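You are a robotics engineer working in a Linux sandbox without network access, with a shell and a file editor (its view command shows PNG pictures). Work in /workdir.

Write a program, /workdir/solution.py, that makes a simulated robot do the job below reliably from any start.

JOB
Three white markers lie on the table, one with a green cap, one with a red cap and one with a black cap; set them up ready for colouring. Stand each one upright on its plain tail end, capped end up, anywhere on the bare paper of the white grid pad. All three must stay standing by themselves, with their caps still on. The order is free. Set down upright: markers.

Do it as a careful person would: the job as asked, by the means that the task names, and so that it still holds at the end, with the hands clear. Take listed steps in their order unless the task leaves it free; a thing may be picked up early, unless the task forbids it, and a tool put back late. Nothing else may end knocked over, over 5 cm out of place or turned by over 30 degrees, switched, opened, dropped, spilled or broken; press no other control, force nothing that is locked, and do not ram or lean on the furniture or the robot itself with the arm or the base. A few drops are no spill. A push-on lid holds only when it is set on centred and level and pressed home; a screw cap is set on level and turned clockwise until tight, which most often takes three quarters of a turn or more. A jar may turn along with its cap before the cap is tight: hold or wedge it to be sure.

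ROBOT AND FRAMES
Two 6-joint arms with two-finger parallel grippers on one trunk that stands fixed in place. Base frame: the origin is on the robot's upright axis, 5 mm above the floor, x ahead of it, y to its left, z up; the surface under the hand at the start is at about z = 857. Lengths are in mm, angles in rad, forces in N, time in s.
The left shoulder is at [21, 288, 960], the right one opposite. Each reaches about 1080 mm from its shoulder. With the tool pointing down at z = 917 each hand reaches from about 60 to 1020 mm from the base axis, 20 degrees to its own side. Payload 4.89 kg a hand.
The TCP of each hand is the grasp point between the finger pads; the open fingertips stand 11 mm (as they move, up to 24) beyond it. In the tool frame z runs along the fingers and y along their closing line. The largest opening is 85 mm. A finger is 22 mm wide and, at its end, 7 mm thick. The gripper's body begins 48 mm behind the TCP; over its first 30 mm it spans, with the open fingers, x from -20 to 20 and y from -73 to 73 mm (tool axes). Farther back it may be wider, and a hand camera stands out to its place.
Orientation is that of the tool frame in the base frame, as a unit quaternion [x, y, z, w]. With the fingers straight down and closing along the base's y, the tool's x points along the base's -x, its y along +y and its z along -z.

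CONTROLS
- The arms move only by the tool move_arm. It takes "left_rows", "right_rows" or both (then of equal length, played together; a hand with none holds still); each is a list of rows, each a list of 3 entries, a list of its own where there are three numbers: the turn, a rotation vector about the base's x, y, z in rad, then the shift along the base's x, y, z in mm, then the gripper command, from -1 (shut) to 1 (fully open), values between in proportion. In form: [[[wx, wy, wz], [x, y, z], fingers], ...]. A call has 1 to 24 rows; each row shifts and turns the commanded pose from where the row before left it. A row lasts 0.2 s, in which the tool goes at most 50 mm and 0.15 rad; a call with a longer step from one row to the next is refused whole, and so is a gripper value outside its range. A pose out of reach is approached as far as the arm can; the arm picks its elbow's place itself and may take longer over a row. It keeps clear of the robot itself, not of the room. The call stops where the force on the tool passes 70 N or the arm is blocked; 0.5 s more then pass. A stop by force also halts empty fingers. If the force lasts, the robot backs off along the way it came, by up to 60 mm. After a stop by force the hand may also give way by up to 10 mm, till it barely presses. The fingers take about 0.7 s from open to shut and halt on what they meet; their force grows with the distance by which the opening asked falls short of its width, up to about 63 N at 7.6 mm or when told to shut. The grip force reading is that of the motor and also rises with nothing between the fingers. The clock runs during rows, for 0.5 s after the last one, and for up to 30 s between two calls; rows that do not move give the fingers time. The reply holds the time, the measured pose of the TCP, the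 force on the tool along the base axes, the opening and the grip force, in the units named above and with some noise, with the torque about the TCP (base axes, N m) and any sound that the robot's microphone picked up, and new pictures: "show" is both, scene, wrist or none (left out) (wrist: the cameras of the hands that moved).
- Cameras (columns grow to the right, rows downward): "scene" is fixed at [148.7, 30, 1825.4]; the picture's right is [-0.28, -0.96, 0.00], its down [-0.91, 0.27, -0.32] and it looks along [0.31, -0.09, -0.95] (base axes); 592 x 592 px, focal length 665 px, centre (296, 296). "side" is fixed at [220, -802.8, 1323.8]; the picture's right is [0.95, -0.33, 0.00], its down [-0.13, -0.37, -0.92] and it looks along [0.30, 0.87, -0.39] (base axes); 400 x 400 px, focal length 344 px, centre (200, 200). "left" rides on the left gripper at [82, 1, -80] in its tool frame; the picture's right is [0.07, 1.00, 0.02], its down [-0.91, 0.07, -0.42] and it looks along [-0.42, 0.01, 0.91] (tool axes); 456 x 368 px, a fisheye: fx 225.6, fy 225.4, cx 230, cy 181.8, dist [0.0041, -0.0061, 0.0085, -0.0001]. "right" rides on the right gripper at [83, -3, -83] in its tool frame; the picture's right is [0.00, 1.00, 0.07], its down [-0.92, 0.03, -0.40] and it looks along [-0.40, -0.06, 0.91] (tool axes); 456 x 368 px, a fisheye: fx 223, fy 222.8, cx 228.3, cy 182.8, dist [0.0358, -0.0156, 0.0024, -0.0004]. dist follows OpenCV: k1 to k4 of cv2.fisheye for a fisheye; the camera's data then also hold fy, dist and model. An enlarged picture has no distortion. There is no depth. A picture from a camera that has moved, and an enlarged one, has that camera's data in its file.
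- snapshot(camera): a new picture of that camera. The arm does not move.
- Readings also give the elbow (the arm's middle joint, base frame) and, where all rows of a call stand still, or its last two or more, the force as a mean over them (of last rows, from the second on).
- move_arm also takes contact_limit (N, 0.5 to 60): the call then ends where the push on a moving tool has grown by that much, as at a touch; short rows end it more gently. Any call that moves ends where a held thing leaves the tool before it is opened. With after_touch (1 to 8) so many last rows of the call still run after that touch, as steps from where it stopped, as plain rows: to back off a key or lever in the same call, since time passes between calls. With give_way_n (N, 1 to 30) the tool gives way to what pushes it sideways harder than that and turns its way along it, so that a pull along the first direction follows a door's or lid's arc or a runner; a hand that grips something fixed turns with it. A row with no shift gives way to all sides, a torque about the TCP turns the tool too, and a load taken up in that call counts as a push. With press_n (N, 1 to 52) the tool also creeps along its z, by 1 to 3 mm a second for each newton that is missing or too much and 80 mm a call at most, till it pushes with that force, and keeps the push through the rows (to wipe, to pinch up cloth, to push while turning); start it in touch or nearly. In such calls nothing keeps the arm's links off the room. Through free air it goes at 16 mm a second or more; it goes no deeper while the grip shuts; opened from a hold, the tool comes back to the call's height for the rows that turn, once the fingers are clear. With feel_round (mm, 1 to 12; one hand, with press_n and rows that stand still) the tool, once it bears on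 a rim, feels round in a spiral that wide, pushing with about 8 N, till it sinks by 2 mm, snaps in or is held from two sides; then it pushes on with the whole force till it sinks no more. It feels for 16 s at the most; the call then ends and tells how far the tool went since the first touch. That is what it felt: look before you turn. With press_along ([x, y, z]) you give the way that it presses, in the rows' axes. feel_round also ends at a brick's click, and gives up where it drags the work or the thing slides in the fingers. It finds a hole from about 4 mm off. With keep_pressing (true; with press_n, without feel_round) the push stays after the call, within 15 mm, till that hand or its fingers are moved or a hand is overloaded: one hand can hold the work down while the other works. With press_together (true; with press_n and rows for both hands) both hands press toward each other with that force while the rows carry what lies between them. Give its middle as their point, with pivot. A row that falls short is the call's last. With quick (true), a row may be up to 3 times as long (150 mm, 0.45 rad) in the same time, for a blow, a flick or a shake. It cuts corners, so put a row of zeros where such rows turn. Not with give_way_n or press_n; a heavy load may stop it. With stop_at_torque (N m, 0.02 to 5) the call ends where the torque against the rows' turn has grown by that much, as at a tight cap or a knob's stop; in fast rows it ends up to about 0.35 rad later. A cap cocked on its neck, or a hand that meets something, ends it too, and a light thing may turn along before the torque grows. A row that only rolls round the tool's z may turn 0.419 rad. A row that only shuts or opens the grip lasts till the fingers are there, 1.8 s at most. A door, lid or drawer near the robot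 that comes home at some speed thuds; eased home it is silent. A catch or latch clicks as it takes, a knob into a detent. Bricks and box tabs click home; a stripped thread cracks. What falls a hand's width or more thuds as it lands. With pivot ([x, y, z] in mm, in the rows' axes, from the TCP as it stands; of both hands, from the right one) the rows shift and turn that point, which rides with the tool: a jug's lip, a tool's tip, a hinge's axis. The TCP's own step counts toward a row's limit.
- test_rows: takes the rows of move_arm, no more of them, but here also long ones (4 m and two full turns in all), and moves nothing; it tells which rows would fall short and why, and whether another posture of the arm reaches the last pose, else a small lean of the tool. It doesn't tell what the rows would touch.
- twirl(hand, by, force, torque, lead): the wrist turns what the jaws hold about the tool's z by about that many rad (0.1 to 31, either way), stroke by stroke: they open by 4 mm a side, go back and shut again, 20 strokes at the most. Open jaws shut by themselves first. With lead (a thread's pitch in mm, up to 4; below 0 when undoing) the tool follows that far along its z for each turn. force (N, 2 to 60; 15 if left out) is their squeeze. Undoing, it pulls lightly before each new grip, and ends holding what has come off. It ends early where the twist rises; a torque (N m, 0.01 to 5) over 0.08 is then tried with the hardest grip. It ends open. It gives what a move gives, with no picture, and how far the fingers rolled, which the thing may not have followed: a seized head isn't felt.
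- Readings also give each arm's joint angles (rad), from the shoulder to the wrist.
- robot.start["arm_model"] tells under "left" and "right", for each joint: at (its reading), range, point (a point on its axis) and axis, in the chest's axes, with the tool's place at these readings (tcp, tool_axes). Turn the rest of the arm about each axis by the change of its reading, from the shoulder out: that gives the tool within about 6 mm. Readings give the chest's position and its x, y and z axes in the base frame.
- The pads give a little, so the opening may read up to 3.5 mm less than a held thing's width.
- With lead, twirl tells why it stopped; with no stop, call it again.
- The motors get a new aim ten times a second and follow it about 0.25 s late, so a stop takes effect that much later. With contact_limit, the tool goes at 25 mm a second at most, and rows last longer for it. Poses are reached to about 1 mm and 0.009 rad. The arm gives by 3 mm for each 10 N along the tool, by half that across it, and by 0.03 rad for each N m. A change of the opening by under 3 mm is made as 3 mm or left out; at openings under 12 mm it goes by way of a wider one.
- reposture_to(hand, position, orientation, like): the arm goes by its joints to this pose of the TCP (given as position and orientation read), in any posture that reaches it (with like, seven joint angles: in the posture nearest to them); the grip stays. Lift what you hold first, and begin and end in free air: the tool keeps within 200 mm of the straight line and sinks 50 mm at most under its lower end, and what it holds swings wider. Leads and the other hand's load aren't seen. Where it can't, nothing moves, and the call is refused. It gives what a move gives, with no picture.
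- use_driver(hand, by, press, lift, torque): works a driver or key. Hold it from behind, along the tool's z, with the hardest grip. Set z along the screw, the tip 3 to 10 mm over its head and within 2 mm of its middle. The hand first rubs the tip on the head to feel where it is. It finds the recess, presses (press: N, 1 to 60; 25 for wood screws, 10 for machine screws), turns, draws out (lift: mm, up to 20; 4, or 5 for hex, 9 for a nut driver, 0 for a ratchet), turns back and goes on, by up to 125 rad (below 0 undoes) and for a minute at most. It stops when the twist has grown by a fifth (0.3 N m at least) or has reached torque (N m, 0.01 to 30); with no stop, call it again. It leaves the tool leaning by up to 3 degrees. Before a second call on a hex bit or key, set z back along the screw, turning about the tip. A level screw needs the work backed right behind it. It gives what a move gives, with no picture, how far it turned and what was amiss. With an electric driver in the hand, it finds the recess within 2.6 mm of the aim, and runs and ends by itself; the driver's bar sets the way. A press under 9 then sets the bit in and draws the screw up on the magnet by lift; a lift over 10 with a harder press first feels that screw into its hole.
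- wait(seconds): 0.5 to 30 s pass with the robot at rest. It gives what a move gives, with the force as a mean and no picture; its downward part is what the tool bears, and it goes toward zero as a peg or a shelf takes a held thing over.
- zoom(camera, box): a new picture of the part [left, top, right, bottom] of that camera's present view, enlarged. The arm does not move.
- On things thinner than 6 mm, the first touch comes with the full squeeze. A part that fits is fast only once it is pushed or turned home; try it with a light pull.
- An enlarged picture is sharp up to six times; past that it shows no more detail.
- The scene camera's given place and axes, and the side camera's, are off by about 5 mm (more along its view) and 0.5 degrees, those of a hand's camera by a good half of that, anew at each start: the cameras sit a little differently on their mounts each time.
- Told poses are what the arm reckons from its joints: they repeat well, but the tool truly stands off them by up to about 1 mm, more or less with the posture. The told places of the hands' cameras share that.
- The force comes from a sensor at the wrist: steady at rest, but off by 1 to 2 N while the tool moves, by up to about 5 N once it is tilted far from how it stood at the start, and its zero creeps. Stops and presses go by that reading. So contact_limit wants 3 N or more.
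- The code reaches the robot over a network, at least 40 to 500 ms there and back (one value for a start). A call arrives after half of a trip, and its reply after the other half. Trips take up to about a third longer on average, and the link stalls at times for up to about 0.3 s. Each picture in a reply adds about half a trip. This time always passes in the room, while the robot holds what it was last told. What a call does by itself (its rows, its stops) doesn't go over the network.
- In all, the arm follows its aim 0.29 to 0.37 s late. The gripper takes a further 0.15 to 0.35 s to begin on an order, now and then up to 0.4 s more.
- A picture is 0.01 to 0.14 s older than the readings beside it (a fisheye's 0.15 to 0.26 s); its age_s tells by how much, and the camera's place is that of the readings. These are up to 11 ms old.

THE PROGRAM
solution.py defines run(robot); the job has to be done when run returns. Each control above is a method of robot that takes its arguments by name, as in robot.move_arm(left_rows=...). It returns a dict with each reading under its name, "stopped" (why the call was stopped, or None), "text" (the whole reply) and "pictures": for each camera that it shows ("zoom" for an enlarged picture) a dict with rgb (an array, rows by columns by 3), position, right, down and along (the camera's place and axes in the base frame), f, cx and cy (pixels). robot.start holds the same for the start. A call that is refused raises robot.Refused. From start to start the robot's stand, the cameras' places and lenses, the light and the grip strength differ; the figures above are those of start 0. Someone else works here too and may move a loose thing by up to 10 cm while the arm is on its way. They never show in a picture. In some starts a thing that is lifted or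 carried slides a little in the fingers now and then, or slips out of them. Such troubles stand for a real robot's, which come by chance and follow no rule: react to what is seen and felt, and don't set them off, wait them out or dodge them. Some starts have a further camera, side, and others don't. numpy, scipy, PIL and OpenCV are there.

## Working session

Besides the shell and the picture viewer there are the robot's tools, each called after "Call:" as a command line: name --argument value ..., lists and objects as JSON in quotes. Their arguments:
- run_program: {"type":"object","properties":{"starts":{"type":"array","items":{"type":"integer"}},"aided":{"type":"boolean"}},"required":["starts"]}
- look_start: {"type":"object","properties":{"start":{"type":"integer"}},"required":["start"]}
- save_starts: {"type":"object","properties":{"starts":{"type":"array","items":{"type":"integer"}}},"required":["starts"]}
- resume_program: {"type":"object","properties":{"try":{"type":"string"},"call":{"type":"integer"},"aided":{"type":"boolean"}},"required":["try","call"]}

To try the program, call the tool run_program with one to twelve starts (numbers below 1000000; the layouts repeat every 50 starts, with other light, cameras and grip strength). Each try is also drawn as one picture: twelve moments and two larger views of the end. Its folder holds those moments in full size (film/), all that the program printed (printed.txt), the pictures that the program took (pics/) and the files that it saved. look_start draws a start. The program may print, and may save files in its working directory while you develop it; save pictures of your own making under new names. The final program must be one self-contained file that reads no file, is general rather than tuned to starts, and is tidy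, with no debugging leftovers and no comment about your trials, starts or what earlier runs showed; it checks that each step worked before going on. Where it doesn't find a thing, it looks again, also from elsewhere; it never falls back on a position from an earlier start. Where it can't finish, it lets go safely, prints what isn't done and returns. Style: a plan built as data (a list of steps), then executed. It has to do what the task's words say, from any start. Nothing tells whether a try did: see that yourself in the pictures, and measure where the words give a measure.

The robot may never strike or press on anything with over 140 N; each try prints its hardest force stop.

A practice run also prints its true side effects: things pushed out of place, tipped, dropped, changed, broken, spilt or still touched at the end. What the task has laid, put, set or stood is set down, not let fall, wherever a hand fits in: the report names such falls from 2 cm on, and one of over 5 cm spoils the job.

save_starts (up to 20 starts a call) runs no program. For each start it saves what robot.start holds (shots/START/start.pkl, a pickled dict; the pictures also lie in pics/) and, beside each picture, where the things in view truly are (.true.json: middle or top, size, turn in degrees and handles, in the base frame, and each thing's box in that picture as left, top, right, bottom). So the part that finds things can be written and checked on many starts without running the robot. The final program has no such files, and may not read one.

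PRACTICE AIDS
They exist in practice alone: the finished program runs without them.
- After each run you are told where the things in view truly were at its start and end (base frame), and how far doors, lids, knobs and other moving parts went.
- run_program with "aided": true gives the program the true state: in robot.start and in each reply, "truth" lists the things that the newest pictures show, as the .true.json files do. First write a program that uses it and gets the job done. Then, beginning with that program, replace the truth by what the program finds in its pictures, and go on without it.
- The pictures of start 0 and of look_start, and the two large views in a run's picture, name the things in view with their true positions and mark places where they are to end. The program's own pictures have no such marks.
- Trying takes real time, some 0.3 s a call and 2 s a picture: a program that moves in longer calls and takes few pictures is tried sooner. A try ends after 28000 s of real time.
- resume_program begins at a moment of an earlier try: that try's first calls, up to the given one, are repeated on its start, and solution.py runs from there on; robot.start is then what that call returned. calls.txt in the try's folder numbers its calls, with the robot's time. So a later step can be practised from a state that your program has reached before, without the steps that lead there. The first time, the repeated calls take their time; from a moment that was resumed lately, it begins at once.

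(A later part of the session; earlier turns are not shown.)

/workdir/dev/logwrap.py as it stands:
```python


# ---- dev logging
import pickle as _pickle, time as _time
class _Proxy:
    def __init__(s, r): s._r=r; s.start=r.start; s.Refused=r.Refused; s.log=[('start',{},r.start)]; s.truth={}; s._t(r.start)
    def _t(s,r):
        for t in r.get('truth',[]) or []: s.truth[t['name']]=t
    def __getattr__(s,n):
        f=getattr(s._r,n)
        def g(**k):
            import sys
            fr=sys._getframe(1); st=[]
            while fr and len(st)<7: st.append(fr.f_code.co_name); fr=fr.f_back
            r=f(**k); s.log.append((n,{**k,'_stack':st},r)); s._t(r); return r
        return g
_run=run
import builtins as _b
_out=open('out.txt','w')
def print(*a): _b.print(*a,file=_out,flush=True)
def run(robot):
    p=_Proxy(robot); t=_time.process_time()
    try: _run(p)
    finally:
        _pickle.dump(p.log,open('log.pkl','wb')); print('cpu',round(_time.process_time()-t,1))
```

```bash
cd /workdir && cat src/40_arm.py src/60_job.py
```

```text
# ---------------------------------------------------------------- moving

class Arm:
    """Moves one arm and keeps track of the pose it was last told to take."""

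    def __init__(self, robot, side):
        self.robot, self.side = robot, side
        self.linkage = Linkage(robot.start, side)
        self.reply = robot.start
        self.tcp, self.axes = self.measured()
        self.home = self.tcp
        self.opening = min(self.reading("opening"), FULL_OPENING)
        self.camera = View(robot.start["pictures"][side])
        self.camera.eye, self.camera.axes = (self.camera.eye - self.tcp) @ self.axes, self.camera.axes @ self.axes

    def reading(self, name):
        return self.reply[f"{self.side}_{name}"]

    def measured(self):
        return np.array(self.reading("position")), Rotation.from_quat(self.reading("orientation")).as_matrix()

    @property
    def pose(self):
        return self.linkage.unwound(pose_of(self.tcp, self.axes))

    @property
    def holding(self):
        return self.opening == 0 and self.reading("opening") > 6

    def rows(self, tcps, frames, stride=45.0, turn=0.14):
        fingers = 2 * self.opening / FULL_OPENING - 1
        rows, tcp, axes = [], self.tcp, self.axes
        for next_tcp, next_axes in zip(tcps, frames):
            swing, shift = turn_between(axes, next_axes), next_tcp - tcp
            count = int(max(np.linalg.norm(swing) / turn, np.linalg.norm(shift) / stride)) + 1
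            rows += [[(swing / count).tolist(), (shift / count).tolist(), fingers]] * count
            tcp, axes = next_tcp, next_axes
        return rows

    def track(self, tcps, frames, stride=45.0, **options):
        """Go through these tool frames; returns why the arm stopped early, or None."""
        rows = self.rows(tcps, frames, stride)
        for first in range(0, len(rows), 24):
            self.reply = self.robot.move_arm(**{f"{self.side}_rows": rows[first:first + 24]}, **options)
            if self.reply["stopped"]:
                break
        tcp, axes = self.measured()
        turned = np.linalg.norm(turn_between(axes, frames[-1])) < 0.025
        arrived = turned and np.linalg.norm(tcp - tcps[-1]) < 4
        stopped = self.reply["stopped"] or (None if arrived else "the arm fell short")
        self.tcp = tcp if stopped else tcps[-1]
        self.axes = frames[-1] if turned else axes
        return stopped

    def move(self, tcps, frames, stride=45.0):
        stopped = self.track(tcps, frames, stride)
        if stopped:
            raise Setback(stopped)

    def follow(self, corners, stride=45.0):
        self.move(*tool_frames(route([self.pose, *corners])), stride)

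    def shift(self, offset):
        self.move([self.tcp + offset], [self.axes])

    def lower_to_touch(self, expected_height):
        depth = self.pose[2] - expected_height + 25
        self.track([self.tcp - depth * UP], [self.axes], stride=1.3, contact_limit=3.5)
        if not self.reply["stopped"]:
            raise Setback("nothing was felt below the hand")

    def set_fingers(self, opening):
        self.opening = float(opening)
        self.track([self.tcp] * 2, [self.axes] * 2)

    def can_follow(self, corners):
        rows = self.rows(*tool_frames(route([self.pose, *corners], 400.0, 0.7)), 1e4, 10.0)
        try:
            reply = self.robot.test_rows(**{f"{self.side}_rows": rows[:24]})
        except self.robot.Refused:
            return False
        return "would fall short" not in reply["text"]

    def view(self):
        return View(self.robot.snapshot(camera=self.side)["pictures"][self.side])

    def view_past_fingers(self):
        view = self.view()
        view.ignore_spheres(self.tcp + OPEN_FINGER_SPHERES[:, :3] @ self.axes.T, OPEN_FINGER_SPHERES[:, 3])
        return view

    def close_up(self, marker, shares, margin):
        """An enlarged view of this stretch of a marker."""
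        points = [marker.at(share) + side * self.axes[:, 1] for share in shares for side in (-margin, margin)]
        pixels = self.camera.project((points - self.tcp) @ self.axes)
        pixels = np.clip(pixels, 0, self.camera.clear.shape[::-1]).astype(int)
        box = [*pixels.min(axis=0).tolist(), *pixels.max(axis=0).tolist()]
        return View(self.robot.zoom(camera=self.side, box=box)["pictures"]["zoom"])


# ---------------------------------------------------------------- the steps

class Job:
    """The steps of the job. Each one checks its result and raises a Setback if that is amiss."""

    def __init__(self, robot):
        self.robot = robot
        self.arms = [Arm(robot, "left"), Arm(robot, "right")]
        self.middle = np.mean([arm.tcp for arm in self.arms], axis=0)
        self.desk = Desk()
        self.scene_offset = np.zeros(3)
        self.felt_heights = []
        self.transfer = None
        self.unseen = set(COLOURS)
        self.attempts = Counter()

    def execute(self, plan):
        """Take the steps in turn, up to the first setback; returns whether all of them worked."""
        for step, *arguments in plan:
            try:
                getattr(self, step)(*arguments)
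            except (Setback, self.robot.Refused) as trouble:
                print(f"Setback in step {step}: {trouble}")
                return False
        return True

    def scene_view(self):
        view = View(self.robot.snapshot(camera="scene")["pictures"]["scene"])
        view.eye += self.scene_offset
        for arm in self.arms:
            centres, radii, _ = arm.linkage.posture(arm.pose[None])
            view.ignore_spheres(centres[0], radii)
        return view

    def high_pose(self, arm, x, y):
        return arm.linkage.unwound([x, y, self.desk.table + PARK_HEIGHT, np.pi, 0])

    def views(self):
        """The scene camera's view and then, for as long as more are wanted, the hands' from above the desk."""
        yield self.scene_view()
        for forward in (-30, 170):
            for arm, sideways in zip(self.arms, (110, -110)):
                lookout = self.high_pose(arm, self.middle[0] + forward, self.middle[1] + sideways)
                if arm.can_follow([lookout]):
                    arm.follow([lookout])
                    view = arm.view()
                    self.park()
                    yield view

    def measure_table(self):
        """Find the table's height from pictures that the hands take before and after a short move."""
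        views = [arm.view_past_fingers() for arm in self.arms]
        for offset in ([-80, 0, 30], [20, 0, 0], [90, 30, 0]):
            for arm in self.arms:
                arm.opening = FULL_OPENING
                arm.move([arm.home + offset], [arm.axes])
            after = [arm.view_past_fingers() for arm in self.arms]
            height, agreement = find_table(list(zip(views[-2:], after)))
            views += after
            if agreement > GOOD_AGREEMENT:
                break
        if agreement < LEAST_AGREEMENT:
            raise Setback("the table was not found")
        self.desk.table = height
        self.scene_offset += find_offset(self.scene_view(), views, self.middle, height)

    def park(self):
        for arm in self.arms:
            goal = self.high_pose(arm, arm.linkage.base[0] + 400, arm.linkage.base[1])
            if np.linalg.norm(goal - arm.pose) > 1:
                arm.opening = PICK_OPENING
                arm.follow(overhead_way(arm, goal, self.desk))

    def survey(self):
        """Find the bare paper and account for every marker, standing or lying."""
        desk, pad_seen = self.desk, False
        desk.lying, self.unseen = {}, set(COLOURS)
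        for view in self.views():
            paper = None if pad_seen else find_paper(view, self.middle, desk.table + PAD_HEIGHT)
            if paper and desk.note_paper(*paper):
                pad_seen = True
                self.middle = np.array([desk.pad[:, 0].min(), *middle_of(desk.pad)[1:]])
            self.unseen -= {colour for colour, marker in desk.standing.items() if seen_standing(view, marker)}
            if self.unseen:
                centre = np.append(self.middle[:2], desk.table + AXIS_SHARE * BARREL)
                for marker in find_lying(view, self.unseen, centre, MARKER_REACH, desk.standing.values()):
                    desk.note_lying(marker, view.eye)
                self.unseen -= set(desk.lying)
            if pad_seen and not self.unseen:
                break
        if desk.pad is None:
            raise Setback("the grid pad was not found")

    def look_closely(self):
        """Where the hand camera now sees the marker that it is reaching for."""
        arm, marker = self.transfer.arm, self.transfer.marker
        view = arm.close_up(marker, (-0.3, 1.55), 40)
        found = find_lying(view, [marker.colour], marker.at(0.5), 30, strictness=0.75)
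        if not found:
            raise Setback(f"the {marker.colour} marker is not where it was seen")
        return found[0]

    def reach_for(self, colour, ways):
        self.attempts[colour] += 1
        if colour not in self.desk.lying:
            raise Setback(f"the {colour} marker was not found")
        for _ in range(3):
            self.park()
            self.transfer = transfer = choose_transfer(ways, self.desk.lying[colour], self.desk, self.arms)
            if not transfer:
                raise Setback(f"there is no safe way to move the {colour} marker")
            self.desk.tried[transfer.approach] += 1
            transfer.arm.follow(transfer.way_in(self.desk))
            self.desk.lying[colour] = seen = self.look_closely()
            if seen.is_near(transfer.marker, 25):
                transfer.marker = seen
                return
        raise Setback(f"the {colour} marker does not stay where it is seen")

    def pick_up(self):
        """Feel for the surface with the open fingers astride the marker, then pinch it."""
        transfer, arm, marker = self.transfer, self.transfer.arm, self.transfer.marker
        arm.follow([shifted(transfer.grip, FEEL_HEIGHT * UP)])
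        if np.linalg.norm(self.look_closely().at(GRIP_SHARE) - marker.at(GRIP_SHARE)) > 8:
            raise Setback(f"the {marker.colour} marker has moved")
        arm.lower_to_touch(transfer.grip[2])
        arm.shift(2 * UP)
        arm.set_fingers(0)
        transfer.width = arm.reading("opening")
        if not 0.7 < transfer.width / (WIDTH_SHARE * marker.barrel) < 1.2:
            raise Setback(f"the fingers did not close on the {marker.colour} marker")

        rise = (arm.pose - transfer.grip)[2]
        self.felt_heights.append(self.desk.table + rise)
        self.desk.table = min(self.felt_heights)
        transfer.marker = replace(marker, tail=marker.tail + rise * UP)
        transfer.spot = np.append(transfer.spot[:2], self.desk.table + PAD_HEIGHT)

    def check_hold(self):
        if not self.transfer.arm.holding:
            raise Setback("the marker slipped out")

    def carry(self):
        way = self.transfer.way_over(self.desk)
        self.transfer.arm.follow(way[:-3])
        self.transfer.arm.follow(way[-3:], stride=25)
        self.check_hold()

    def straighten(self):
        """Turn the hand until its camera sees the marker upright; it may have turned in the fingers."""
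        transfer, arm, barrel = self.transfer, self.transfer.arm, self.transfer.marker.barrel
        for _ in range(5):
            pinch = arm.pose[:3]
            held = replace(transfer.marker, tail=pinch - GRIP_SHARE * barrel * UP, axis=UP)
            axis = held_axis(arm.close_up(held, (-0.03, 0.63), 18), held, arm.axes[:, 1], transfer.width)
            tilt = np.arccos(min(axis[2], 1))
            if tilt < TOLERATED_TILT:
                return
            turn = min(tilt - TOLERATED_TILT / 3, LARGEST_CORRECTION)
            axes = Rotation.from_rotvec(unit(np.cross(axis, UP)) * turn).as_matrix() @ arm.axes
            tcp = pinch + (3 + 1.2 * barrel * (np.cos(tilt - turn) - np.cos(tilt))) * UP - axes @ PINCH
            lowered = arm.linkage.unwound([*transfer.place[:3], *pose_of(tcp, axes)[3:]])
            if risk(clearances(arm, lowered[None], self.desk, self.arms))[0] > FORBIDDEN:
                break
            arm.move([tcp], [axes])
        raise Setback("the marker has turned too far in the fingers")

    def set_down(self):
        """Lower the marker onto the paper. A touch that comes early has to be felt twice."""
        arm, level = self.transfer.arm, self.transfer.place[2]
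        arm.lower_to_touch(level)
        if arm.pose[2] > level + 6:
            arm.lower_to_touch(level)
        self.check_hold()

    def let_go(self):
        arm = self.transfer.arm
        stood = self.note_as_standing()
        arm.set_fingers(arm.reading("opening") + 7)
        arm.set_fingers(RELEASE_OPENING)
        arm.follow([withdrawn(arm.pose)], stride=20)
        self.transfer = None
        if not seen_standing(arm.view(), stood):
            raise Setback(f"the {stood.colour} marker is not seen standing")

    def note_as_standing(self):
        """Expect the marker on the paper under the fingers; each survey checks that anew."""
        marker = self.transfer.marker
        tail = np.append(self.transfer.arm.pose[:2], self.transfer.spot[2])
        self.desk.standing[marker.colour] = replace(marker, tail=tail, axis=UP)
        return self.desk.standing[marker.colour]

    def carry_back(self):
        """Take a marker that is still held back to where it lay."""
        transfer = self.transfer
        if transfer and transfer.arm.holding and transfer.arm.pose[2] > transfer.grip[2] + 15:
            way = route(transfer.way_over(self.desk))
            reached = np.argmin(np.linalg.norm((way - transfer.arm.pose) * [1, 1, 0, 100, 100], axis=1))
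            transfer.arm.follow(shifted(way[reached::-1], 22 * UP))

    def free_hand(self):
        """Put down whatever is held, open the fingers and draw back."""
        if not self.transfer:
            return
        arm = self.transfer.arm
        if arm.holding:
            arm.lower_to_touch(self.desk.table)
        upright = self.transfer.lean - arm.pose[4] > np.pi / 4
        if upright and np.linalg.norm(arm.pose[:2] - self.transfer.spot[:2]) < 10:
            self.note_as_standing()
        arm.set_fingers(PICK_OPENING)
        self.transfer = None
        arm.follow([withdrawn(arm.pose)], stride=20)

    def report(self):
        desk, undone = self.desk, []
        for colour in COLOURS:
            if colour in self.unseen:
                undone.append(f"the {colour} marker could not be seen")
            elif colour not in desk.standing:
                undone.append(f"the {colour} marker is not standing")
            elif depth_inside(desk.pad, desk.standing[colour].tail) < 8:
                undone.append(f"the {colour} marker stands off the pad")
        print("Not done: " + "; ".join(undone) if undone else "All three markers stand on the pad.")


# ---------------------------------------------------------------- the plan

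PREPARATION = [("measure_table",), ("park",), ("survey",)]
STAND_UP = [("pick_up",), ("carry",), ("straighten",), ("set_down",), ("let_go",), ("park",), ("survey",)]
LAY_DOWN = [("pick_up",), ("carry",), ("free_hand",), ("park",), ("survey",)]
RECOVERY = [("carry_back",), ("free_hand",), ("park",), ("survey",)]
RETREAT = [("free_hand",), ("park",)]


def build_plan(job):
    """The steps for the markers that still lie: the nearest to the pad first, one that keeps failing last."""
    def turn(marker):
        return job.attempts[marker.colour] // 4, np.linalg.norm(marker.middle - middle_of(job.desk.pad))

    plan = []
    for marker in sorted(job.desk.lying.values(), key=turn):
        if job.attempts[marker.colour] < MOST_ATTEMPTS:
            if not choose_transfer(ways_to_stand, marker, job.desk, job.arms):
                plan += [("reach_for", marker.colour, ways_to_fetch), *LAY_DOWN]
            plan += [("reach_for", marker.colour, ways_to_stand), *STAND_UP]
    return plan


def run(robot):
    job = Job(robot)
    ready = any(job.execute(PREPARATION) for _ in range(MOST_RECOVERIES))
    while ready and (plan := build_plan(job)):
        ready = job.execute(plan) or any(job.execute(RECOVERY) for _ in range(MOST_RECOVERIES))
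        if not ready:
            job.execute(RETREAT)
    job.report()
```

View /workdir/runs/020_start8811/pics/011_scene.png

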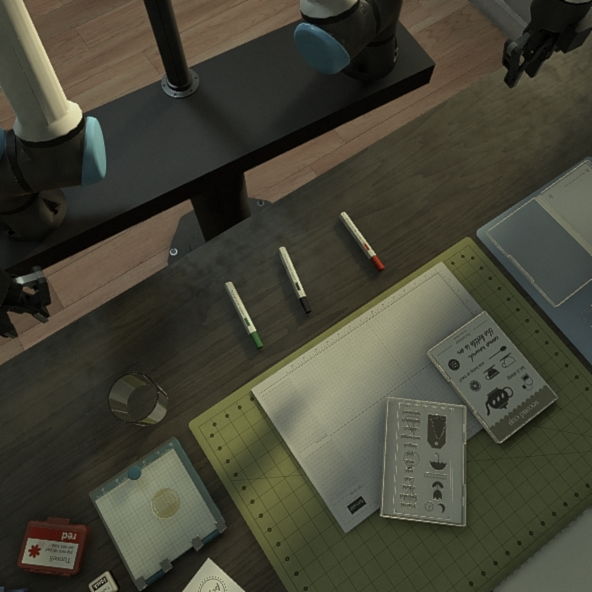

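```bash
cd /workdir && cat src/10_geometry.py src/50_plan.py
```

```text
# ---------------------------------------------------------------- geometry

def unit(v):
    v = np.asarray(v, float)
    return v / np.maximum(np.linalg.norm(v, axis=-1, keepdims=True), 1e-9)


def dot(a, b):
    return np.sum(a * b, axis=-1)


def heading(yaw):
    yaw = np.asarray(yaw, float)
    return np.stack([np.cos(yaw), np.sin(yaw), np.zeros_like(yaw)], -1)


def azimuth(v):
    return np.arctan2(v[..., 1], v[..., 0])


def turn_between(first, second):
    """Rotation vector, in base axes, that takes one tool frame into another."""
    return Rotation.from_matrix(second @ np.swapaxes(first, -1, -2)).as_rotvec()


def gap_to_segment(points, a, b):
    share = np.clip(dot(points - a, b - a) / max(dot(b - a, b - a), 1e-9), 0, 1)
    return np.linalg.norm(points - a - share[..., None] * (b - a), axis=-1)


def middle_of(corners):
    return (corners.min(axis=0) + corners.max(axis=0)) / 2


def depth_inside(corners, points):
    """How far points lie inside the convex outline round these corners, seen from above; below 0 outside."""
    sides = ConvexHull(corners[:, :2]).equations
    return -(points[..., :2] @ sides[:, :2].T + sides[:, 2]).max(axis=-1)


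def tool_frames(poses):
    """TCP positions and tool axes of poses [x, y, z, yaw, lean].

    x, y, z place the pinch point. The closing line is level, the camera's side
    faces the azimuth yaw, and lean swings the fingertips toward that side.
    """
    poses = np.asarray(poses, float)
    side, lean = heading(poses[..., 3]), poses[..., 4:5]
    x = side * np.cos(lean) + UP * np.sin(lean)
    z = side * np.sin(lean) - UP * np.cos(lean)
    axes = np.stack([x, np.cross(z, x), z], -1)
    return poses[..., :3] - axes @ PINCH, axes


def pose_of(tcp, axes):
    side = unit(np.cross(UP, axes[:, 1]))
    return np.array([*(tcp + axes @ PINCH), azimuth(side), np.arctan2(axes[:, 2] @ side, -axes[2, 2])])


def shifted(pose, offset):
    moved = np.array(pose, float)
    moved[..., :3] += offset
    return moved


def route(corners, stride=35.0, turn=0.12):
    """Closely spaced poses on the way through the given ones, without the first."""
    legs = []
    for a, b in zip(corners, corners[1:]):
        steps = max(np.linalg.norm(b[:3] - a[:3]) / stride, np.linalg.norm(b[3:] - a[3:]) / turn)
        legs.append(np.linspace(a, b, int(steps) + 2)[1:])
    return np.concatenate(legs)


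class Linkage:
    """One arm's kinematics, elbow up, and the spheres that enclose its links."""

    def __init__(self, start, side):
        model = start["arm_model"][side]
        chest, axes = np.array(start["chest position"]), np.array(start["chest axes"])
        point = chest + np.array(model["point"]) @ axes
        hinge, roll = np.array(model["axis"])[[1, 6]] @ axes
        tcp = chest + np.array(model["tcp"]) @ axes
        self.base = point[0]
        self.offset = (point - self.base) @ hinge
        self.upper = np.linalg.norm(np.cross(point[3] - point[1], hinge))
        self.fore = np.linalg.norm(np.cross(point[4] - point[3], hinge))
        self.neck = np.linalg.norm(np.cross(tcp - point[5], roll))
        self.hand = abs((tcp - point[5]) @ roll)
        self.bend_limit = model["range"][3][1]
        self.roll_limit = model["range"][6][1]

    def bearing(self, tcp, axes):
        """Azimuth of the plane in which the arm folds."""
        out = tcp - self.hand * axes[..., 2] - self.base
        radius = np.hypot(out[..., 0], out[..., 1])
        return azimuth(out) - np.arcsin(np.clip(self.offset[6] / radius, -1, 1))

    def unwound(self, poses):
        """The same poses with each yaw in the one turn that the wrist can roll through."""
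        poses = np.array(poses, float)
        bearing = self.bearing(*tool_frames(poses))
        poses[..., 3] = bearing + (poses[..., 3] - bearing) % (2 * np.pi)
        return poses

    def posture(self, poses):
        """For n poses: sphere centres, their radii and the least spare joint travel."""
        tcp, axes = tool_frames(poses)
        radial = heading(self.bearing(tcp, axes))
        hinge = np.cross(UP, radial)
        wrist = tcp - self.hand * axes[..., 2]
        neck = unit(np.cross(axes[..., 2], hinge))
        reach = wrist - self.neck * neck - self.base
        out, high = dot(reach, radial), reach[:, 2]
        cosine = (out ** 2 + high ** 2 - self.upper ** 2 - self.fore ** 2) / (2 * self.upper * self.fore)
        bend = np.arccos(np.clip(cosine, -1, 1))
        lift = np.arctan2(out, high) - np.arctan2(self.fore * np.sin(bend), self.upper + self.fore * np.cos(bend))
        roll = np.arccos(np.clip(-dot(axes[..., 0], neck), -1, 1))
        spare = np.min([bend - 0.3, self.bend_limit - bend, self.roll_limit - roll,
                        dot(wrist - self.base, radial) / 100 - 1], axis=0)

        elbow = self.base + self.upper * (radial * np.sin(lift)[:, None] + UP * np.cos(lift)[:, None])
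        cuff = self.base + radial * out[:, None] + UP * high[:, None]
        balls = [(tcp + axes @ ball[:3], ball[3]) for ball in HAND_SPHERES]
        balls += [(cuff + hinge * self.offset[6] + neck * step, 50) for step in (-20, 45)]
        balls += [(cuff + hinge * self.offset[6] * share, 52) for share in (-0.1, 0.5)]
        balls += [(cuff + (elbow - cuff) * share + hinge * self.offset[3], 50) for share in np.linspace(0.15, 1, 6)]
        balls += [(elbow + (self.base - elbow) * share + hinge * self.offset[1], 70)
                  for share in np.linspace(0, 1, UPPER_ARM_SPHERES)]
        return np.stack([ball[0] for ball in balls], 1), np.array([ball[1] for ball in balls]), spare


# ---------------------------------------------------------------- planning

@dataclass
class Desk:
    """What is known about the workplace."""
    table: float = None
    pad: np.ndarray = None
    spots: np.ndarray = None
    lying: dict = field(default_factory=dict)
    standing: dict = field(default_factory=dict)
    first_seen: dict = field(default_factory=dict)
    tried: Counter = field(default_factory=Counter)

    @property
    def open_area(self):
        """Corners of the part that is taken to be free of tall things: the pad, the markers and the way there."""
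        ring = 55 * heading(np.arange(8) * np.pi / 4)
        corners = np.vstack([self.pad, *(end + ring for marker in self.lying.values()
                                         for end in (marker.tail, marker.top))])
        return np.vstack([corners, corners * [0, 1, 1]])

    def note_paper(self, pad, spots):
        """Record the pad and its bare spots, unless it is too far off to be the known one; returns whether it did."""
        if self.pad is not None and depth_inside(self.pad, middle_of(pad)) < 0:
            return False
        self.pad, self.spots = pad, spots
        return True

    def note_lying(self, marker, eye):
        """Record a marker that was found at the table's height; on the pad it lies nearer to the camera."""
        if self.pad is not None and depth_inside(self.pad, marker.middle) > 0:
            sight = eye - marker.middle
            marker = replace(marker, tail=marker.tail + sight / sight[2] * PAD_HEIGHT)
        self.standing.pop(marker.colour, None)
        self.first_seen.setdefault(marker.colour, marker)
        self.lying[marker.colour] = marker


@dataclass
class Transfer:
    """How one marker gets from where it lies to where it is to stand."""
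    arm: Arm
    marker: Marker
    lean: float
    spot: np.ndarray
    yaw: float
    carry: float = CARRY_HEIGHTS[0]
    width: float = None

    @property
    def approach(self):
        return self.marker.colour, self.arm.side, self.lean

    @property
    def grip(self):
        return grip_pose(self.arm, self.marker, self.lean)

    @property
    def place(self):
        return place_poses(self.arm, self.marker, self.lean, self.spot[None], [self.yaw])[0]

    def way_in(self, desk):
        return overhead_way(self.arm, shifted(self.grip, HOVER_HEIGHT * UP), desk)

    def way_over(self, desk):
        """Up, upright and across to above the spot, with the tail kept low.

        The way climbs before the pad's edge, so that a marker that has slid down
        onto the table is lifted over the edge and does not catch on it.
        """
        grip, above = shifted(self.grip, self.carry * UP), shifted(self.place, FEEL_HEIGHT * UP)
        line = np.linspace(grip[:2], above[:2], 30)
        upright = [*line[np.argmax(depth_inside(desk.pad, line) > -30)], grip[2], *above[3:]]
        turn = np.linspace(grip, upright, 4)
        turn[:, 2] += (GRIP_SHARE - AXIS_SHARE) * self.marker.barrel * np.sin(np.linspace(0, np.pi / 2, 4))
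        across = np.array([turn[-1], above])
        across[:, 2] = across[:, 2].max()
        return [*turn, *across, above]

    def whole_way(self, desk):
        back = withdrawn(self.place)
        return [*self.way_in(desk), self.grip, *self.way_over(desk), self.place, back, raised(back, desk)]

    def swept(self, desk):
        """Points through which the carried marker passes."""
        poses = route(self.way_over(desk))
        tailward = tool_frames(poses)[1] @ [np.cos(self.lean), 0, np.sin(self.lean)]
        reaches = self.marker.barrel * (GRIP_SHARE - np.linspace(0, 1 + CAP_SHARE, 8))
        return poses[:, :3] + reaches[:, None, None] * tailward


class Fetch(Transfer):
    """How a marker that cannot be stood up from where it lies is first laid in a better place."""

    @property
    def place(self):
        return self.arm.linkage.unwound([*self.spot, self.yaw, self.lean])

    def way_over(self, desk):
        low, high = FEEL_HEIGHT * UP, max(self.carry, FEEL_HEIGHT) * UP
        return [shifted(self.grip, low), shifted(self.grip, high), shifted(self.place, high), shifted(self.place, low)]


def grip_pose(arm, marker, lean):
    return arm.linkage.unwound([*marker.at(GRIP_SHARE), azimuth(-marker.axis), lean])


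def place_poses(arm, marker, lean, spots, yaws):
    pinch = spots[:, :3] + GRIP_SHARE * marker.barrel * UP
    return arm.linkage.unwound([[*point, yaw, lean - np.pi / 2] for point in pinch for yaw in yaws])


def withdrawn(poses):
    return shifted(poses, -WITHDRAWAL * tool_frames(poses)[1][..., 2])


def raised(pose, desk):
    return shifted(pose, max(desk.table + TRAVEL_HEIGHT - pose[2], 0) * UP)


def overhead_way(arm, goal, desk):
    return [raised(arm.pose, desk), raised(goal, desk), goal]


def shortfall(have, want):
    return np.maximum(1 - have / want, 0) ** 2


def room_to_standing(points, desk):
    gaps = [gap_to_segment(points, marker.tail, marker.top) - 8 for marker in desk.standing.values()]
    return np.min([*gaps, np.full(points.shape[:-1], 1e3)], axis=0)


def clearances(arm, poses, desk, arms):
    """For each kind of obstacle, how much room the arm has at each pose."""
    centres, radii, spare = arm.linkage.posture(poses)
    centres, radii = centres[:, :-UPPER_ARM_SPHERES], radii[:-UPPER_ARM_SPHERES]
    height, from_base = centres[..., 2] - desk.table, centres - arm.linkage.base
    other = next(other for other in arms if other is not arm)
    their_centres, their_radii, _ = other.linkage.posture(other.pose[None])

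    def off_block(beside, above):
        return np.hypot(np.maximum(beside, 0), np.maximum(above, 0)) + np.minimum(np.maximum(beside, above), 0)

    gaps = {
        "table": np.where(np.arange(len(radii)) < FINGER_SPHERES, 1e3, height - FLAT_THINGS),
        "clutter": off_block(depth_inside(desk.open_area, centres), height - TALL_THINGS),
        "trunk": off_block(from_base[..., 0] - 100, from_base[..., 2] + 160),
        "other arm": (cdist(centres.reshape(-1, 3), their_centres[0]) - their_radii).min(1).reshape(height.shape),
        "standing": room_to_standing(centres, desk),
    }
    spacing = np.linalg.norm(centres[:, JUTTING_SPHERES, None] - centres[:, None, FOREARM_SPHERES], axis=-1)
    own = (spacing - radii[JUTTING_SPHERES, None] - radii[FOREARM_SPHERES]).min(axis=(1, 2))
    return {"joints": spare, "own arm": own, **{kind: (gap - radii).min(axis=1) for kind, gap in gaps.items()}}


def risk(rooms):
    """How badly these clearances fall short; 0 where there is plenty of room."""
    total = 0.0
    for kind, room in rooms.items():
        least, wanted, weight = ROOM[kind]
        total = total + weight * shortfall(room, wanted) + FORBIDDEN * (room < least)
    return total


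def ways_to_stand(marker, desk, arms):
    """Pairs of cost and transfer, one for each arm, lean and hand direction, with its best spot."""
    yaws = np.radians(np.arange(0, 360, 15))
    spots = desk.spots
    spot_cost = 8 * shortfall(spots[:, 3], 55) + np.linalg.norm(spots[:, :3] - marker.at(0.5), axis=1) / 80
    for other in desk.standing.values():
        spot_cost += 8 * shortfall(np.linalg.norm(spots[:, :3] - other.tail, axis=1), 170)
    for other in desk.lying.values():
        if other.colour != marker.colour:
            spot_cost += 20 * shortfall(gap_to_segment(spots[:, :3], other.tail, other.top), 120)
    best = np.argsort(spot_cost)[:30]
    spots, spot_cost = spots[best], spot_cost[best]

    options = []
    for arm in arms:
        for lean in PICK_LEANS:
            grip = grip_pose(arm, marker, lean)
            places = place_poses(arm, marker, lean, spots, yaws)
            effort = (np.repeat(spot_cost, len(yaws)) + 0.15 * np.abs(places[:, 3] - grip[3])
                      + ((lean - BEST_LEAN) / 0.25) ** 2)
            cost = effort + sum(risk(clearances(arm, poses, desk, arms)) for poses in (grip[None], places))
            for turn, yaw in enumerate(yaws):
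                spot = np.argmin(cost[turn::len(yaws)])
                options.append((cost[spot * len(yaws) + turn], Transfer(arm, marker, lean, spots[spot, :3], yaw)))
    return options


def ways_to_fetch(marker, desk, arms):
    """Pairs of cost and transfer that lay the marker, either way round, in a place that one has left."""
    vacant = [earlier for earlier in desk.first_seen.values()
              if all(gap_to_segment(earlier.middle, other.tail, other.top) > 60 for other in desk.lying.values())]
    fetches = [Fetch(arm, marker, lean, earlier.middle, azimuth(way * earlier.axis))
               for earlier in vacant for way in (1, -1) for arm in arms for lean in FETCH_LEANS]
    return [(abs(fetch.lean) + np.linalg.norm((fetch.place - fetch.grip) / [100, 100, 100, 1, 1]), fetch)
            for fetch in fetches]


def choose_transfer(ways, marker, desk, arms):
    """The safest of these ways that can be driven from end to end, or None; an untried one is preferred."""
    ranked = []
    for cost, low in sorted(ways(marker, desk, arms), key=lambda option: option[0])[:60]:
        for carry in CARRY_HEIGHTS:
            transfer = replace(low, carry=carry)
            on_way = risk(clearances(transfer.arm, route(transfer.whole_way(desk)), desk, arms)).max()
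            on_way += risk({"standing": room_to_standing(transfer.swept(desk), desk).min() - 8})
            ranked.append((cost + on_way + carry / 50 + 0.3 * desk.tried[transfer.approach] ** 2, transfer))
    for cost, transfer in sorted(ranked, key=lambda option: option[0])[:60]:
        if cost < FORBIDDEN and transfer.arm.can_follow(transfer.whole_way(desk)):
            return transfer
    return None
```

```bash
cd /workdir && cat src/30_markers.py; cat dev/data.py dev/truth.py dev/build.sh; ls dev runs; cat runs/020_start8811/printed.txt; cat runs/020_start8811/calls.txt | cut -c1-200
```

```text
# ---------------------------------------------------------------- seeing the markers

def cap_likeness(tint):
    """How much a tone, taken relative to white, is like each of the caps; 1 at the most."""
    red, green, blue = np.moveaxis(tint, -1, 0)
    greenness, redness = (green - np.maximum(red, blue)) / 0.25, (red - green) / 0.6
    blackness = np.minimum(-np.maximum(red, green) / 0.6, 2 - 2.5 * np.maximum(greenness, redness))
    return np.clip([greenness, redness, blackness], 0, 1)


def marker_scores(tone, pixels_per_mm):
    """For each colour, how well each pixel does as the middle of a barrel whose cap points down the picture.

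    A score of 1 is good enough. Places and sizes are given along and across a marker of nominal size.
    """
    def means(image, size, *places):
        length, width = (2 * int(side * pixels_per_mm / 2) + 1 for side in size)
        box = cv2.blur(image, (width, length))
        return [np.roll(box, np.round(np.multiply(place, -pixels_per_mm)).astype(int), (0, 1)) for place in places]

    grey = greyed(tone)
    stations = (-41, -20, 1, 22, 43)
    unprinted = cv2.morphologyEx(grey, cv2.MORPH_CLOSE, np.ones((1, 2 * int(4.5 * pixels_per_mm) + 1)))
    barrel = means(unprinted, (20, 13), *[(station, 0) for station in stations])
    lefts, rights = (means(grey, (20, 3), *[(station, side) for station in stations]) for side in (-9, 9))
    ridge = np.mean(soft(barrel - np.maximum(lefts, rights)), axis=0)

    past_tail, tail, shoulder, past_shoulder = means(grey, (4, 9), (-56, 0), (-52, 0), (52, 0), (56, 0))
    no_label, label = means(grey, (12, 5), (-32, 0), (32, 0))
    heel, neck, foot, crown, past_cap = means(tone, (9, 7), (-46, 0), (48, 0), (61, 0), (77, 0), (91, 0))
    outline = soft(apart(crown, past_cap)) / 3
    for part, station in ((foot, 61), (crown, 77)):
        left, right = means(tone, (10, 3), (station, -9), (station, 9))
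        outline += soft(np.minimum(apart(part, left), apart(part, right))) / 3

    grain = np.abs(np.gradient(blur(grey, 1.5 * pixels_per_mm), axis=0)) * pixels_per_mm
    rough = means(grain, (66, 12), (-14, 0))[0] + 0.5 * means(grain, (18, 8), (69, 0))[0]

    shape = (1.5 * ridge + outline + 0.4 * soft(tail - past_tail) + 0.5 * soft(shoulder - past_shoulder, 0.6)
             + 0.3 * soft(no_label - label) - 15 * rough)
    cap = (foot + crown) / 2
    likeness = np.minimum(cap_likeness(cap - neck), cap_likeness(cap - np.maximum(neck, heel)))
    return shape * likeness / PASS_MARKS[:, None, None]


def matches(view, centre, reach, step, yaws, barrels):
    """Likely markers that lie level, with one of these directions and sizes; the best comes first."""
    found = []
    for yaw in yaws:
        axis = heading(yaw)
        points = grid(centre, axis, np.cross(UP, axis), (reach + 110, reach + 16), step)
        tone, seen = view.sample(points)
        valid = cv2.erode(np.uint8(seen), np.ones((int(130 / step), 1)))
        valid[np.linalg.norm(points - centre, axis=-1) > reach] = 0
        for barrel in barrels:
            for colour, scores in zip(COLOURS, marker_scores(tone, barrel / BARREL / step) * valid):
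                peaks = (scores > 0.5) & (scores == cv2.dilate(scores, np.ones((31, 31))))
                found += [Marker(colour, middle - axis * barrel / 2, axis, barrel, score)
                          for middle, score in zip(points[peaks], scores[peaks])]
    return sorted(found, key=lambda marker: -marker.score)


def refined(view, guess):
    for reach, turns, sizes in ((9, [-4, -2, 0, 2, 4], [0.92, 1, 1.08]), (3, [-1, 0, 1], [0.97, 1, 1.03])):
        near = matches(view, guess.at(0.5), reach, 0.7,
                       azimuth(guess.axis) + np.radians(turns), np.multiply(sizes, guess.barrel))
        guess = next((marker for marker in near if marker.colour == guess.colour), replace(guess, score=0))
    return guess


def find_lying(view, colours, centre, reach, standing=(), strictness=1.0):
    """The markers of these colours that lie level within reach of the centre, at its height."""
    def explained(guess, others):
        sight = guess.at(0.7) + np.arange(0, 200, 2)[:, None] * unit(view.eye - guess.at(0.7))
        return any(gap_to_segment(sight, other.tail, other.top).min() < 8 for other in others)

    candidates = []
    for guess in matches(view, centre, reach, 2.0, np.radians(np.arange(0, 360, 5)), [BARREL]):
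        rivals = [other for other in candidates if other.colour == guess.colour]
        if len(rivals) < 12 and not any(guess.is_near(other, 20) for other in rivals):
            candidates.append(refined(view, guess))

    markers = []
    for candidate in sorted(candidates, key=lambda marker: -marker.score):
        fresh = all(candidate.colour != other.colour for other in markers)
        if fresh and candidate.score > strictness and not explained(candidate, [*markers, *standing]):
            markers.append(candidate)
    return [marker for marker in markers if marker.colour in colours]


def seen_standing(view, marker):
    """Whether the cap shows where it is when the marker stands."""
    cap = marker.at(1 + CAP_SHARE / 2)
    across = unit(np.cross(cap - view.eye, UP))
    tone, seen = view.sample(grid(cap, unit(np.cross(across, cap - view.eye)), across, (7, 20), 1.0))
    white = np.percentile(view.sample(grid(marker.at(0.5), UP, across, (45, 14), 1.0))[0], 75, axis=(0, 1))
    tone = blur(tone, 1.5)
    middle, left, right = tone[:, 11:-11], tone[:, :-22], tone[:, 22:]
    likeness = cap_likeness(middle - white)[COLOURS.index(marker.colour)]
    return seen.all() and np.max(likeness * soft(np.minimum(apart(middle, left), apart(middle, right)))) > 0.5


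def held_axis(view, marker, closing_line, width):
    """The true direction of a held marker, from how the two edges of its barrel converge in the picture."""
    step, half = 0.1, 0.28 * marker.barrel
    upper = marker.at(0.59)
    tone, _ = view.sample(grid(upper - half * marker.axis, -marker.axis, closing_line, (half, 22), step))
    light = cv2.GaussianBlur(np.exp(2.2 * tone), (0, 0), sigmaX=1, sigmaY=8)[::5]
    level = cv2.GaussianBlur(light, (0, 0), sigmaX=20, sigmaY=0.5)
    edges = soft(apart(np.gradient(light, axis=1) / level, 0), 0.4)

    slopes = np.linspace(-0.12, 0.12, 481)
    lines = np.array([cv2.warpAffine(edges, np.float32([[1, 5 * slope, 0], [0, 1, 0]]), edges.shape[::-1],
                                     flags=cv2.INTER_CUBIC | cv2.WARP_INVERSE_MAP).mean(axis=0) for slope in slopes])
    strength, slopes = lines.max(axis=0), slopes[lines.argmax(axis=0)]
    offsets = (np.arange(len(strength)) - len(strength) // 2) * step
    span, centre = offsets - offsets[:, None], (offsets + offsets[:, None]) / 2
    plausible = (np.abs(span / width - 1.02) < 0.1) & (np.abs(centre) < 9)
    pair = np.unravel_index(np.argmax(strength * strength[:, None] * plausible), plausible.shape)
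    axis = unit(np.cross(*[np.cross(upper + offsets[edge] * closing_line - view.eye,
                                    slopes[edge] * closing_line - marker.axis) for edge in pair]))
    return axis * np.sign(axis @ marker.axis)


import pickle,glob,copy,numpy as np
def pictures(pattern):
    """yields (run, call, name, kwargs, picture, truth, last reply with readings)"""
    for d in sorted(glob.glob('/workdir/'+pattern),key=lambda d:(d.split('_start')[0],int(d.split('_start')[1]))):
        log=pickle.load(open(d+'/log.pkl','rb')); T={}; last=log[0][2]
        for k,(n,kw,r) in enumerate(log):
            for t in r.get('truth') or []: T[t['name']]=t
            if 'left_position' in r: last=r
            for cam,p in (r.get('pictures') or {}).items():
                yield d.split('/')[-1],k,cam,kw,p,dict(T),last
def tile(ims,cols,path='/workdir/dev/m.png',labels=None):
    import cv2
    H=max(i.shape[0] for i in ims);W=max(i.shape[1] for i in ims); rows=-(-len(ims)//cols)
    M=np.zeros((rows*H,cols*W,3),np.uint8)
    for k,im in enumerate(ims):
        im=np.clip(im,0,255).astype(np.uint8)
        if im.ndim==2: im=np.dstack([im]*3)
        im=np.ascontiguousarray(im)
        if labels: cv2.putText(im,str(labels[k]),(3,13),0,0.42,(255,255,0),1)
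        M[k//cols*H:k//cols*H+im.shape[0],k%cols*W:k%cols*W+im.shape[1]]=im
    cv2.imwrite(path,M[...,::-1])
def load_pic(png):
    import json,cv2
    j=json.load(open(png[:-4]+'.json')); j['rgb']=cv2.imread(png)[...,::-1].copy(); return j
import json,glob,pickle
def truth(i):
    T={}
    for f in sorted(glob.glob(f'/workdir/shots/{i}/pics/*.true.json')):
        for t in json.load(open(f))['things']: T[t['name']]=t
    return T
def start(i): return pickle.load(open(f'/workdir/shots/{i}/start.pkl','rb'))
cd /workdir; cat src/*.py > dev/core.py; cat src/*.py dev/trace.py "$@" dev/logwrap.py > solution.py; python -c "import ast;ast.parse(open('solution.py').read())"
dev:
a.txt
aided.py
aided_run.py
b.txt
base_exp.py
blind.py
build.sh
c1.py
c2.py
c3.py
core.py
data.py
e1.py
e2.py
e3.py
e4.py
e5.py
h1.py
h2.py
h3.py
h4.py
h5.py
h6.py
inject.py
light.py
logwrap.py
m.png
m1.png
mont.py
moves.py
mtest.py
ov.py
p1.py
p2.py
plantest.py
r1.py
res.py
s1.py
scene.txt
selfc.py
sheet.py
slips.py
strips.pkl
sub.py
sweep_exp.py
t2.py
t3.py
t4.py
t5.py
t6.py
tab.pkl
tl.py
topple_run.py
trace.py
truth.py
v1.py

runs:
003_start0
004_start1
004_start2
004_start25
004_start31
004_start5
004_start6
005_start10
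005_start13
005_start14
005_start15
005_start16
005_start17
005_start23
005_start3
005_start4
005_start7
005_start8
005_start9
006_start11
006_start12
006_start18
006_start19
006_start20
006_start21
006_start22
006_start24
007_start26
007_start27
008_start28
008_start29
008_start30
008_start32
008_start33
008_start34
008_start35
008_start36
008_start37
008_start38
008_start39
009_start1050
009_start2151
009_start28
009_start3202
009_start38
009_start4353
009_start5404
009_start6555
010_start1012
010_start1063
010_start1114
010_start6555
010_start706
010_start757
010_start808
010_start859
010_start910
010_start961
011_start1165
011_start1216
011_start1267
011_start1318
011_start1369
011_start1420
011_start1471
011_start1522
012_start1216
012_start1522
013_start1216
013_start1577
013_start1634
013_start1655
014_start1216
015_start1718
015_start1777
015_start1832
016_start7015
016_start7117
016_start7219
016_start7323
016_start7424
016_start7529
016_start7631
016_start7736
017_start7117
018_start1318
018_start1420
019_start1420
019_start1471
019_start29
019_start32
019_start38
019_start7117
020_start40
020_start41
020_start8116
020_start8221
020_start8325
020_start8433
020_start8537
020_start8639
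020_start8704
020_start8811
020_start8927
020_start9030
Setback in step reach_for: the black marker was not found
Setback in step reach_for: the black marker is not where it was seen
Setback in step park: the arm fell short
Setback in step park: the arm fell short
Setback in step park: the arm fell short
Setback in step park: the arm fell short
Not done: the green marker could not be seen; the black marker is not standing
1 0.1 s snapshot
2 0.2 s snapshot
3 1.5 s move_arm
4 2.6 s move_arm
5 2.7 s snapshot
6 2.8 s snapshot
7 3.8 s snapshot
8 7.5 s move_arm
9 10.0 s move_arm
10 10.1 s snapshot
11 16.7 s test_rows
12 20.4 s move_arm
13 20.4 s snapshot
14 24.5 s move_arm
15 25.2 s test_rows
16 27.7 s move_arm
17 27.8 s snapshot
18 30.7 s move_arm
19 31.8 s test_rows
20 32.3 s test_rows
21 32.9 s test_rows
22 33.4 s test_rows
23 36.9 s move_arm
24 37.0 s zoom
25 38.7 s move_arm
26 38.8 s zoom
27 44.8 s move_arm
28 47.0 s move_arm
29 48.0 s move_arm
30 49.9 s move_arm
31 53.8 s move_arm
32 56.1 s move_arm
33 56.2 s zoom
34 62.1 s move_arm
35 64.2 s move_arm
36 65.5 s move_arm
37 67.3 s move_arm
38 69.2 s move_arm
39 69.3 s snapshot
40 72.8 s move_arm
41 74.1 s move_arm
42 74.2 s snapshot
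43 79.7 s test_rows
44 81.4 s move_arm
45 81.5 s snapshot
46 83.7 s move_arm
47 90.3 s test_rows
48 90.4 s test_rows
49 92.9 s move_arm
50 93.0 s snapshot
51 95.9 s move_arm
52 102.0 s test_rows
53 102.1 s snapshot
54 107.6 s test_rows
55 109.3 s move_arm
56 109.4 s snapshot
57 111.6 s move_arm
58 118.5 s test_rows
59 118.6 s test_rows
60 121.1 s move_arm
61 121.2 s snapshot
62 124.1 s move_arm
63 130.7 s test_rows
64 131.3 s test_rows
65 132.0 s test_rows
66 135.3 s move_arm
67 135.4 s zoom
68 136.9 s move_arm
69 138.6 s move_arm
70 139.5 s move_arm
71 140.5 s move_arm
72 141.4 s move_arm
73 142.3 s move_arm
```

```bash
cd /workdir && cp solution.py dev/solution_v2.py && cp -r src src_v2 && ls runs/020_start8811 runs/020_start8811/film runs/020_start8811/pics && cat runs/020_start8811/pics/067*.json 2>/dev/null; ls runs/020_start8811/pics/*zoom*; cat dev/trace.py dev/logwrap.py
```

```text
runs/020_start8811:
calls.txt
film
film.png
pics
printed.txt
solution.py

runs/020_start8811/film:
00_0s.png
01_10s.png
02_17s.png
03_37s.png
04_50s.png
05_62s.png
06_73s.png
07_80s.png
08_96s.png
09_108s.png
10_131s.png
11_142s.png

runs/020_start8811/pics:
000_left.json
000_left.png
000_right.json
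000_right.png
000_scene.json
000_scene.png
000_side.json
000_side.png
001_left.json
001_left.png
002_right.json
002_right.png
005_left.json
005_left.png
006_right.json
006_right.png
007_scene.json
007_scene.png
011_scene.json
011_scene.png
015_left.json
015_left.png
020_right.json
020_right.png
029_zoom.json
029_zoom.png
031_zoom.json
031_zoom.png
041_zoom.json
041_zoom.png
049_left.json
049_left.png
053_scene.json
053_scene.png
057_left.json
057_left.png
063_left.json
063_left.png
068_scene.json
068_scene.png
072_left.json
072_left.png
078_left.json
078_left.png
085_zoom.json
085_zoom.png
runs/020_start8811/pics/029_zoom.json
runs/020_start8811/pics/029_zoom.png
runs/020_start8811/pics/031_zoom.json
runs/020_start8811/pics/031_zoom.png
runs/020_start8811/pics/041_zoom.json
runs/020_start8811/pics/041_zoom.png
runs/020_start8811/pics/085_zoom.json
runs/020_start8811/pics/085_zoom.png


# ---- dev tracing
def _trace(name,fmt):
    f=globals()[name]
    def g(*a,**k):
        r=f(*a,**k); print('   ',name,fmt(a,r)); return r
    globals()[name]=g
def _m(m): return f"{m.colour[0]}{np.round(m.at(.64)).astype(int).tolist()} a{np.degrees(azimuth(m.axis)):.0f} L{m.barrel:.0f} s{m.score:.2f}"
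def _describe(tr,d,arms):
    m=tr.marker; cl={k:v.min() for k,v in clearances(tr.arm,route(tr.whole_way(d)),d,arms).items()}
    return f"{m.colour} {'far ' if m.axis[0]>0 else 'near'} {tr.arm.side[0]} l{np.degrees(tr.lean):.0f} dir{(np.degrees(tr.yaw))-180:4.0f} s{np.round(tr.spot)} T{d.table:.0f} {'HI ' if tr.carry>50 else ''}"+' '.join(f'{k[:2]}{v:.2g}' for k,v in cl.items() if v<ROOM[k][1]*.7)
_trace('find_table',lambda a,r:np.round(r,2))
_trace('find_offset',lambda a,r:r)
_trace('find_paper',lambda a,r:r and len(r[1]))
_trace('find_lying',lambda a,r:' | '.join(map(_m,r)))
_trace('seen_standing',lambda a,r:(a[1].colour,bool(r)))
_trace('held_axis',lambda a,r:f"tilt {np.degrees(np.arccos(r[2])):.1f} open {a[3]}")
_trace('choose_transfer',lambda a,r:a[0].__name__[8:]+' '+(_describe(r,a[2],a[3]) if r else 'NONE'))


# ---- dev logging
import pickle as _pickle, time as _time
class _Proxy:
    def __init__(s, r): s._r=r; s.start=r.start; s.Refused=r.Refused; s.log=[('start',{},r.start)]; s.truth={}; s._t(r.start)
    def _t(s,r):
        for t in r.get('truth',[]) or []: s.truth[t['name']]=t
    def __getattr__(s,n):
        f=getattr(s._r,n)
        def g(**k):
            import sys
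            fr=sys._getframe(1); st=[]
            while fr and len(st)<7: st.append(fr.f_code.co_name); fr=fr.f_back
            r=f(**k); s.log.append((n,{**k,'_stack':st},r)); s._t(r); return r
        return g
_run=run
import builtins as _b
_out=open('out.txt','w')
def print(*a): _b.print(*a,file=_out,flush=True)
def run(robot):
    p=_Proxy(robot); t=_time.process_time()
    try: _run(p)
    finally:
        _pickle.dump(p.log,open('log.pkl','wb')); print('cpu',round(_time.process_time()-t,1))
```

View /workdir/runs/020_start8811/film/11_142s.png

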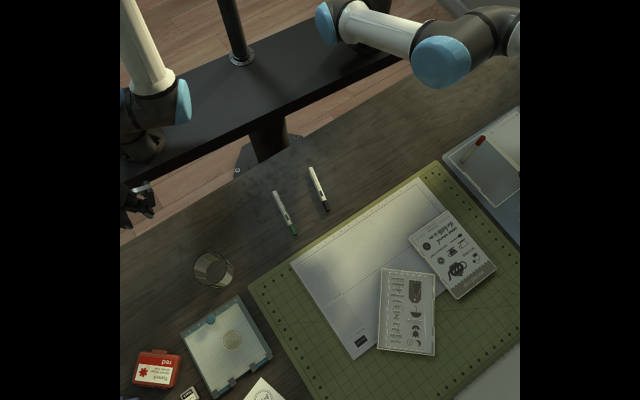

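```bash
cd /workdir && cat > dev/parkdbg.py <<'EOF'

def run(robot):
    s=robot.start
    print(s['text'])
    print({k:v for k,v in s.items() if k not in('pictures','text','truth','arm_model')})
EOF
cat dev/parkdbg.py > solution.py
```

```text
(no output)
```

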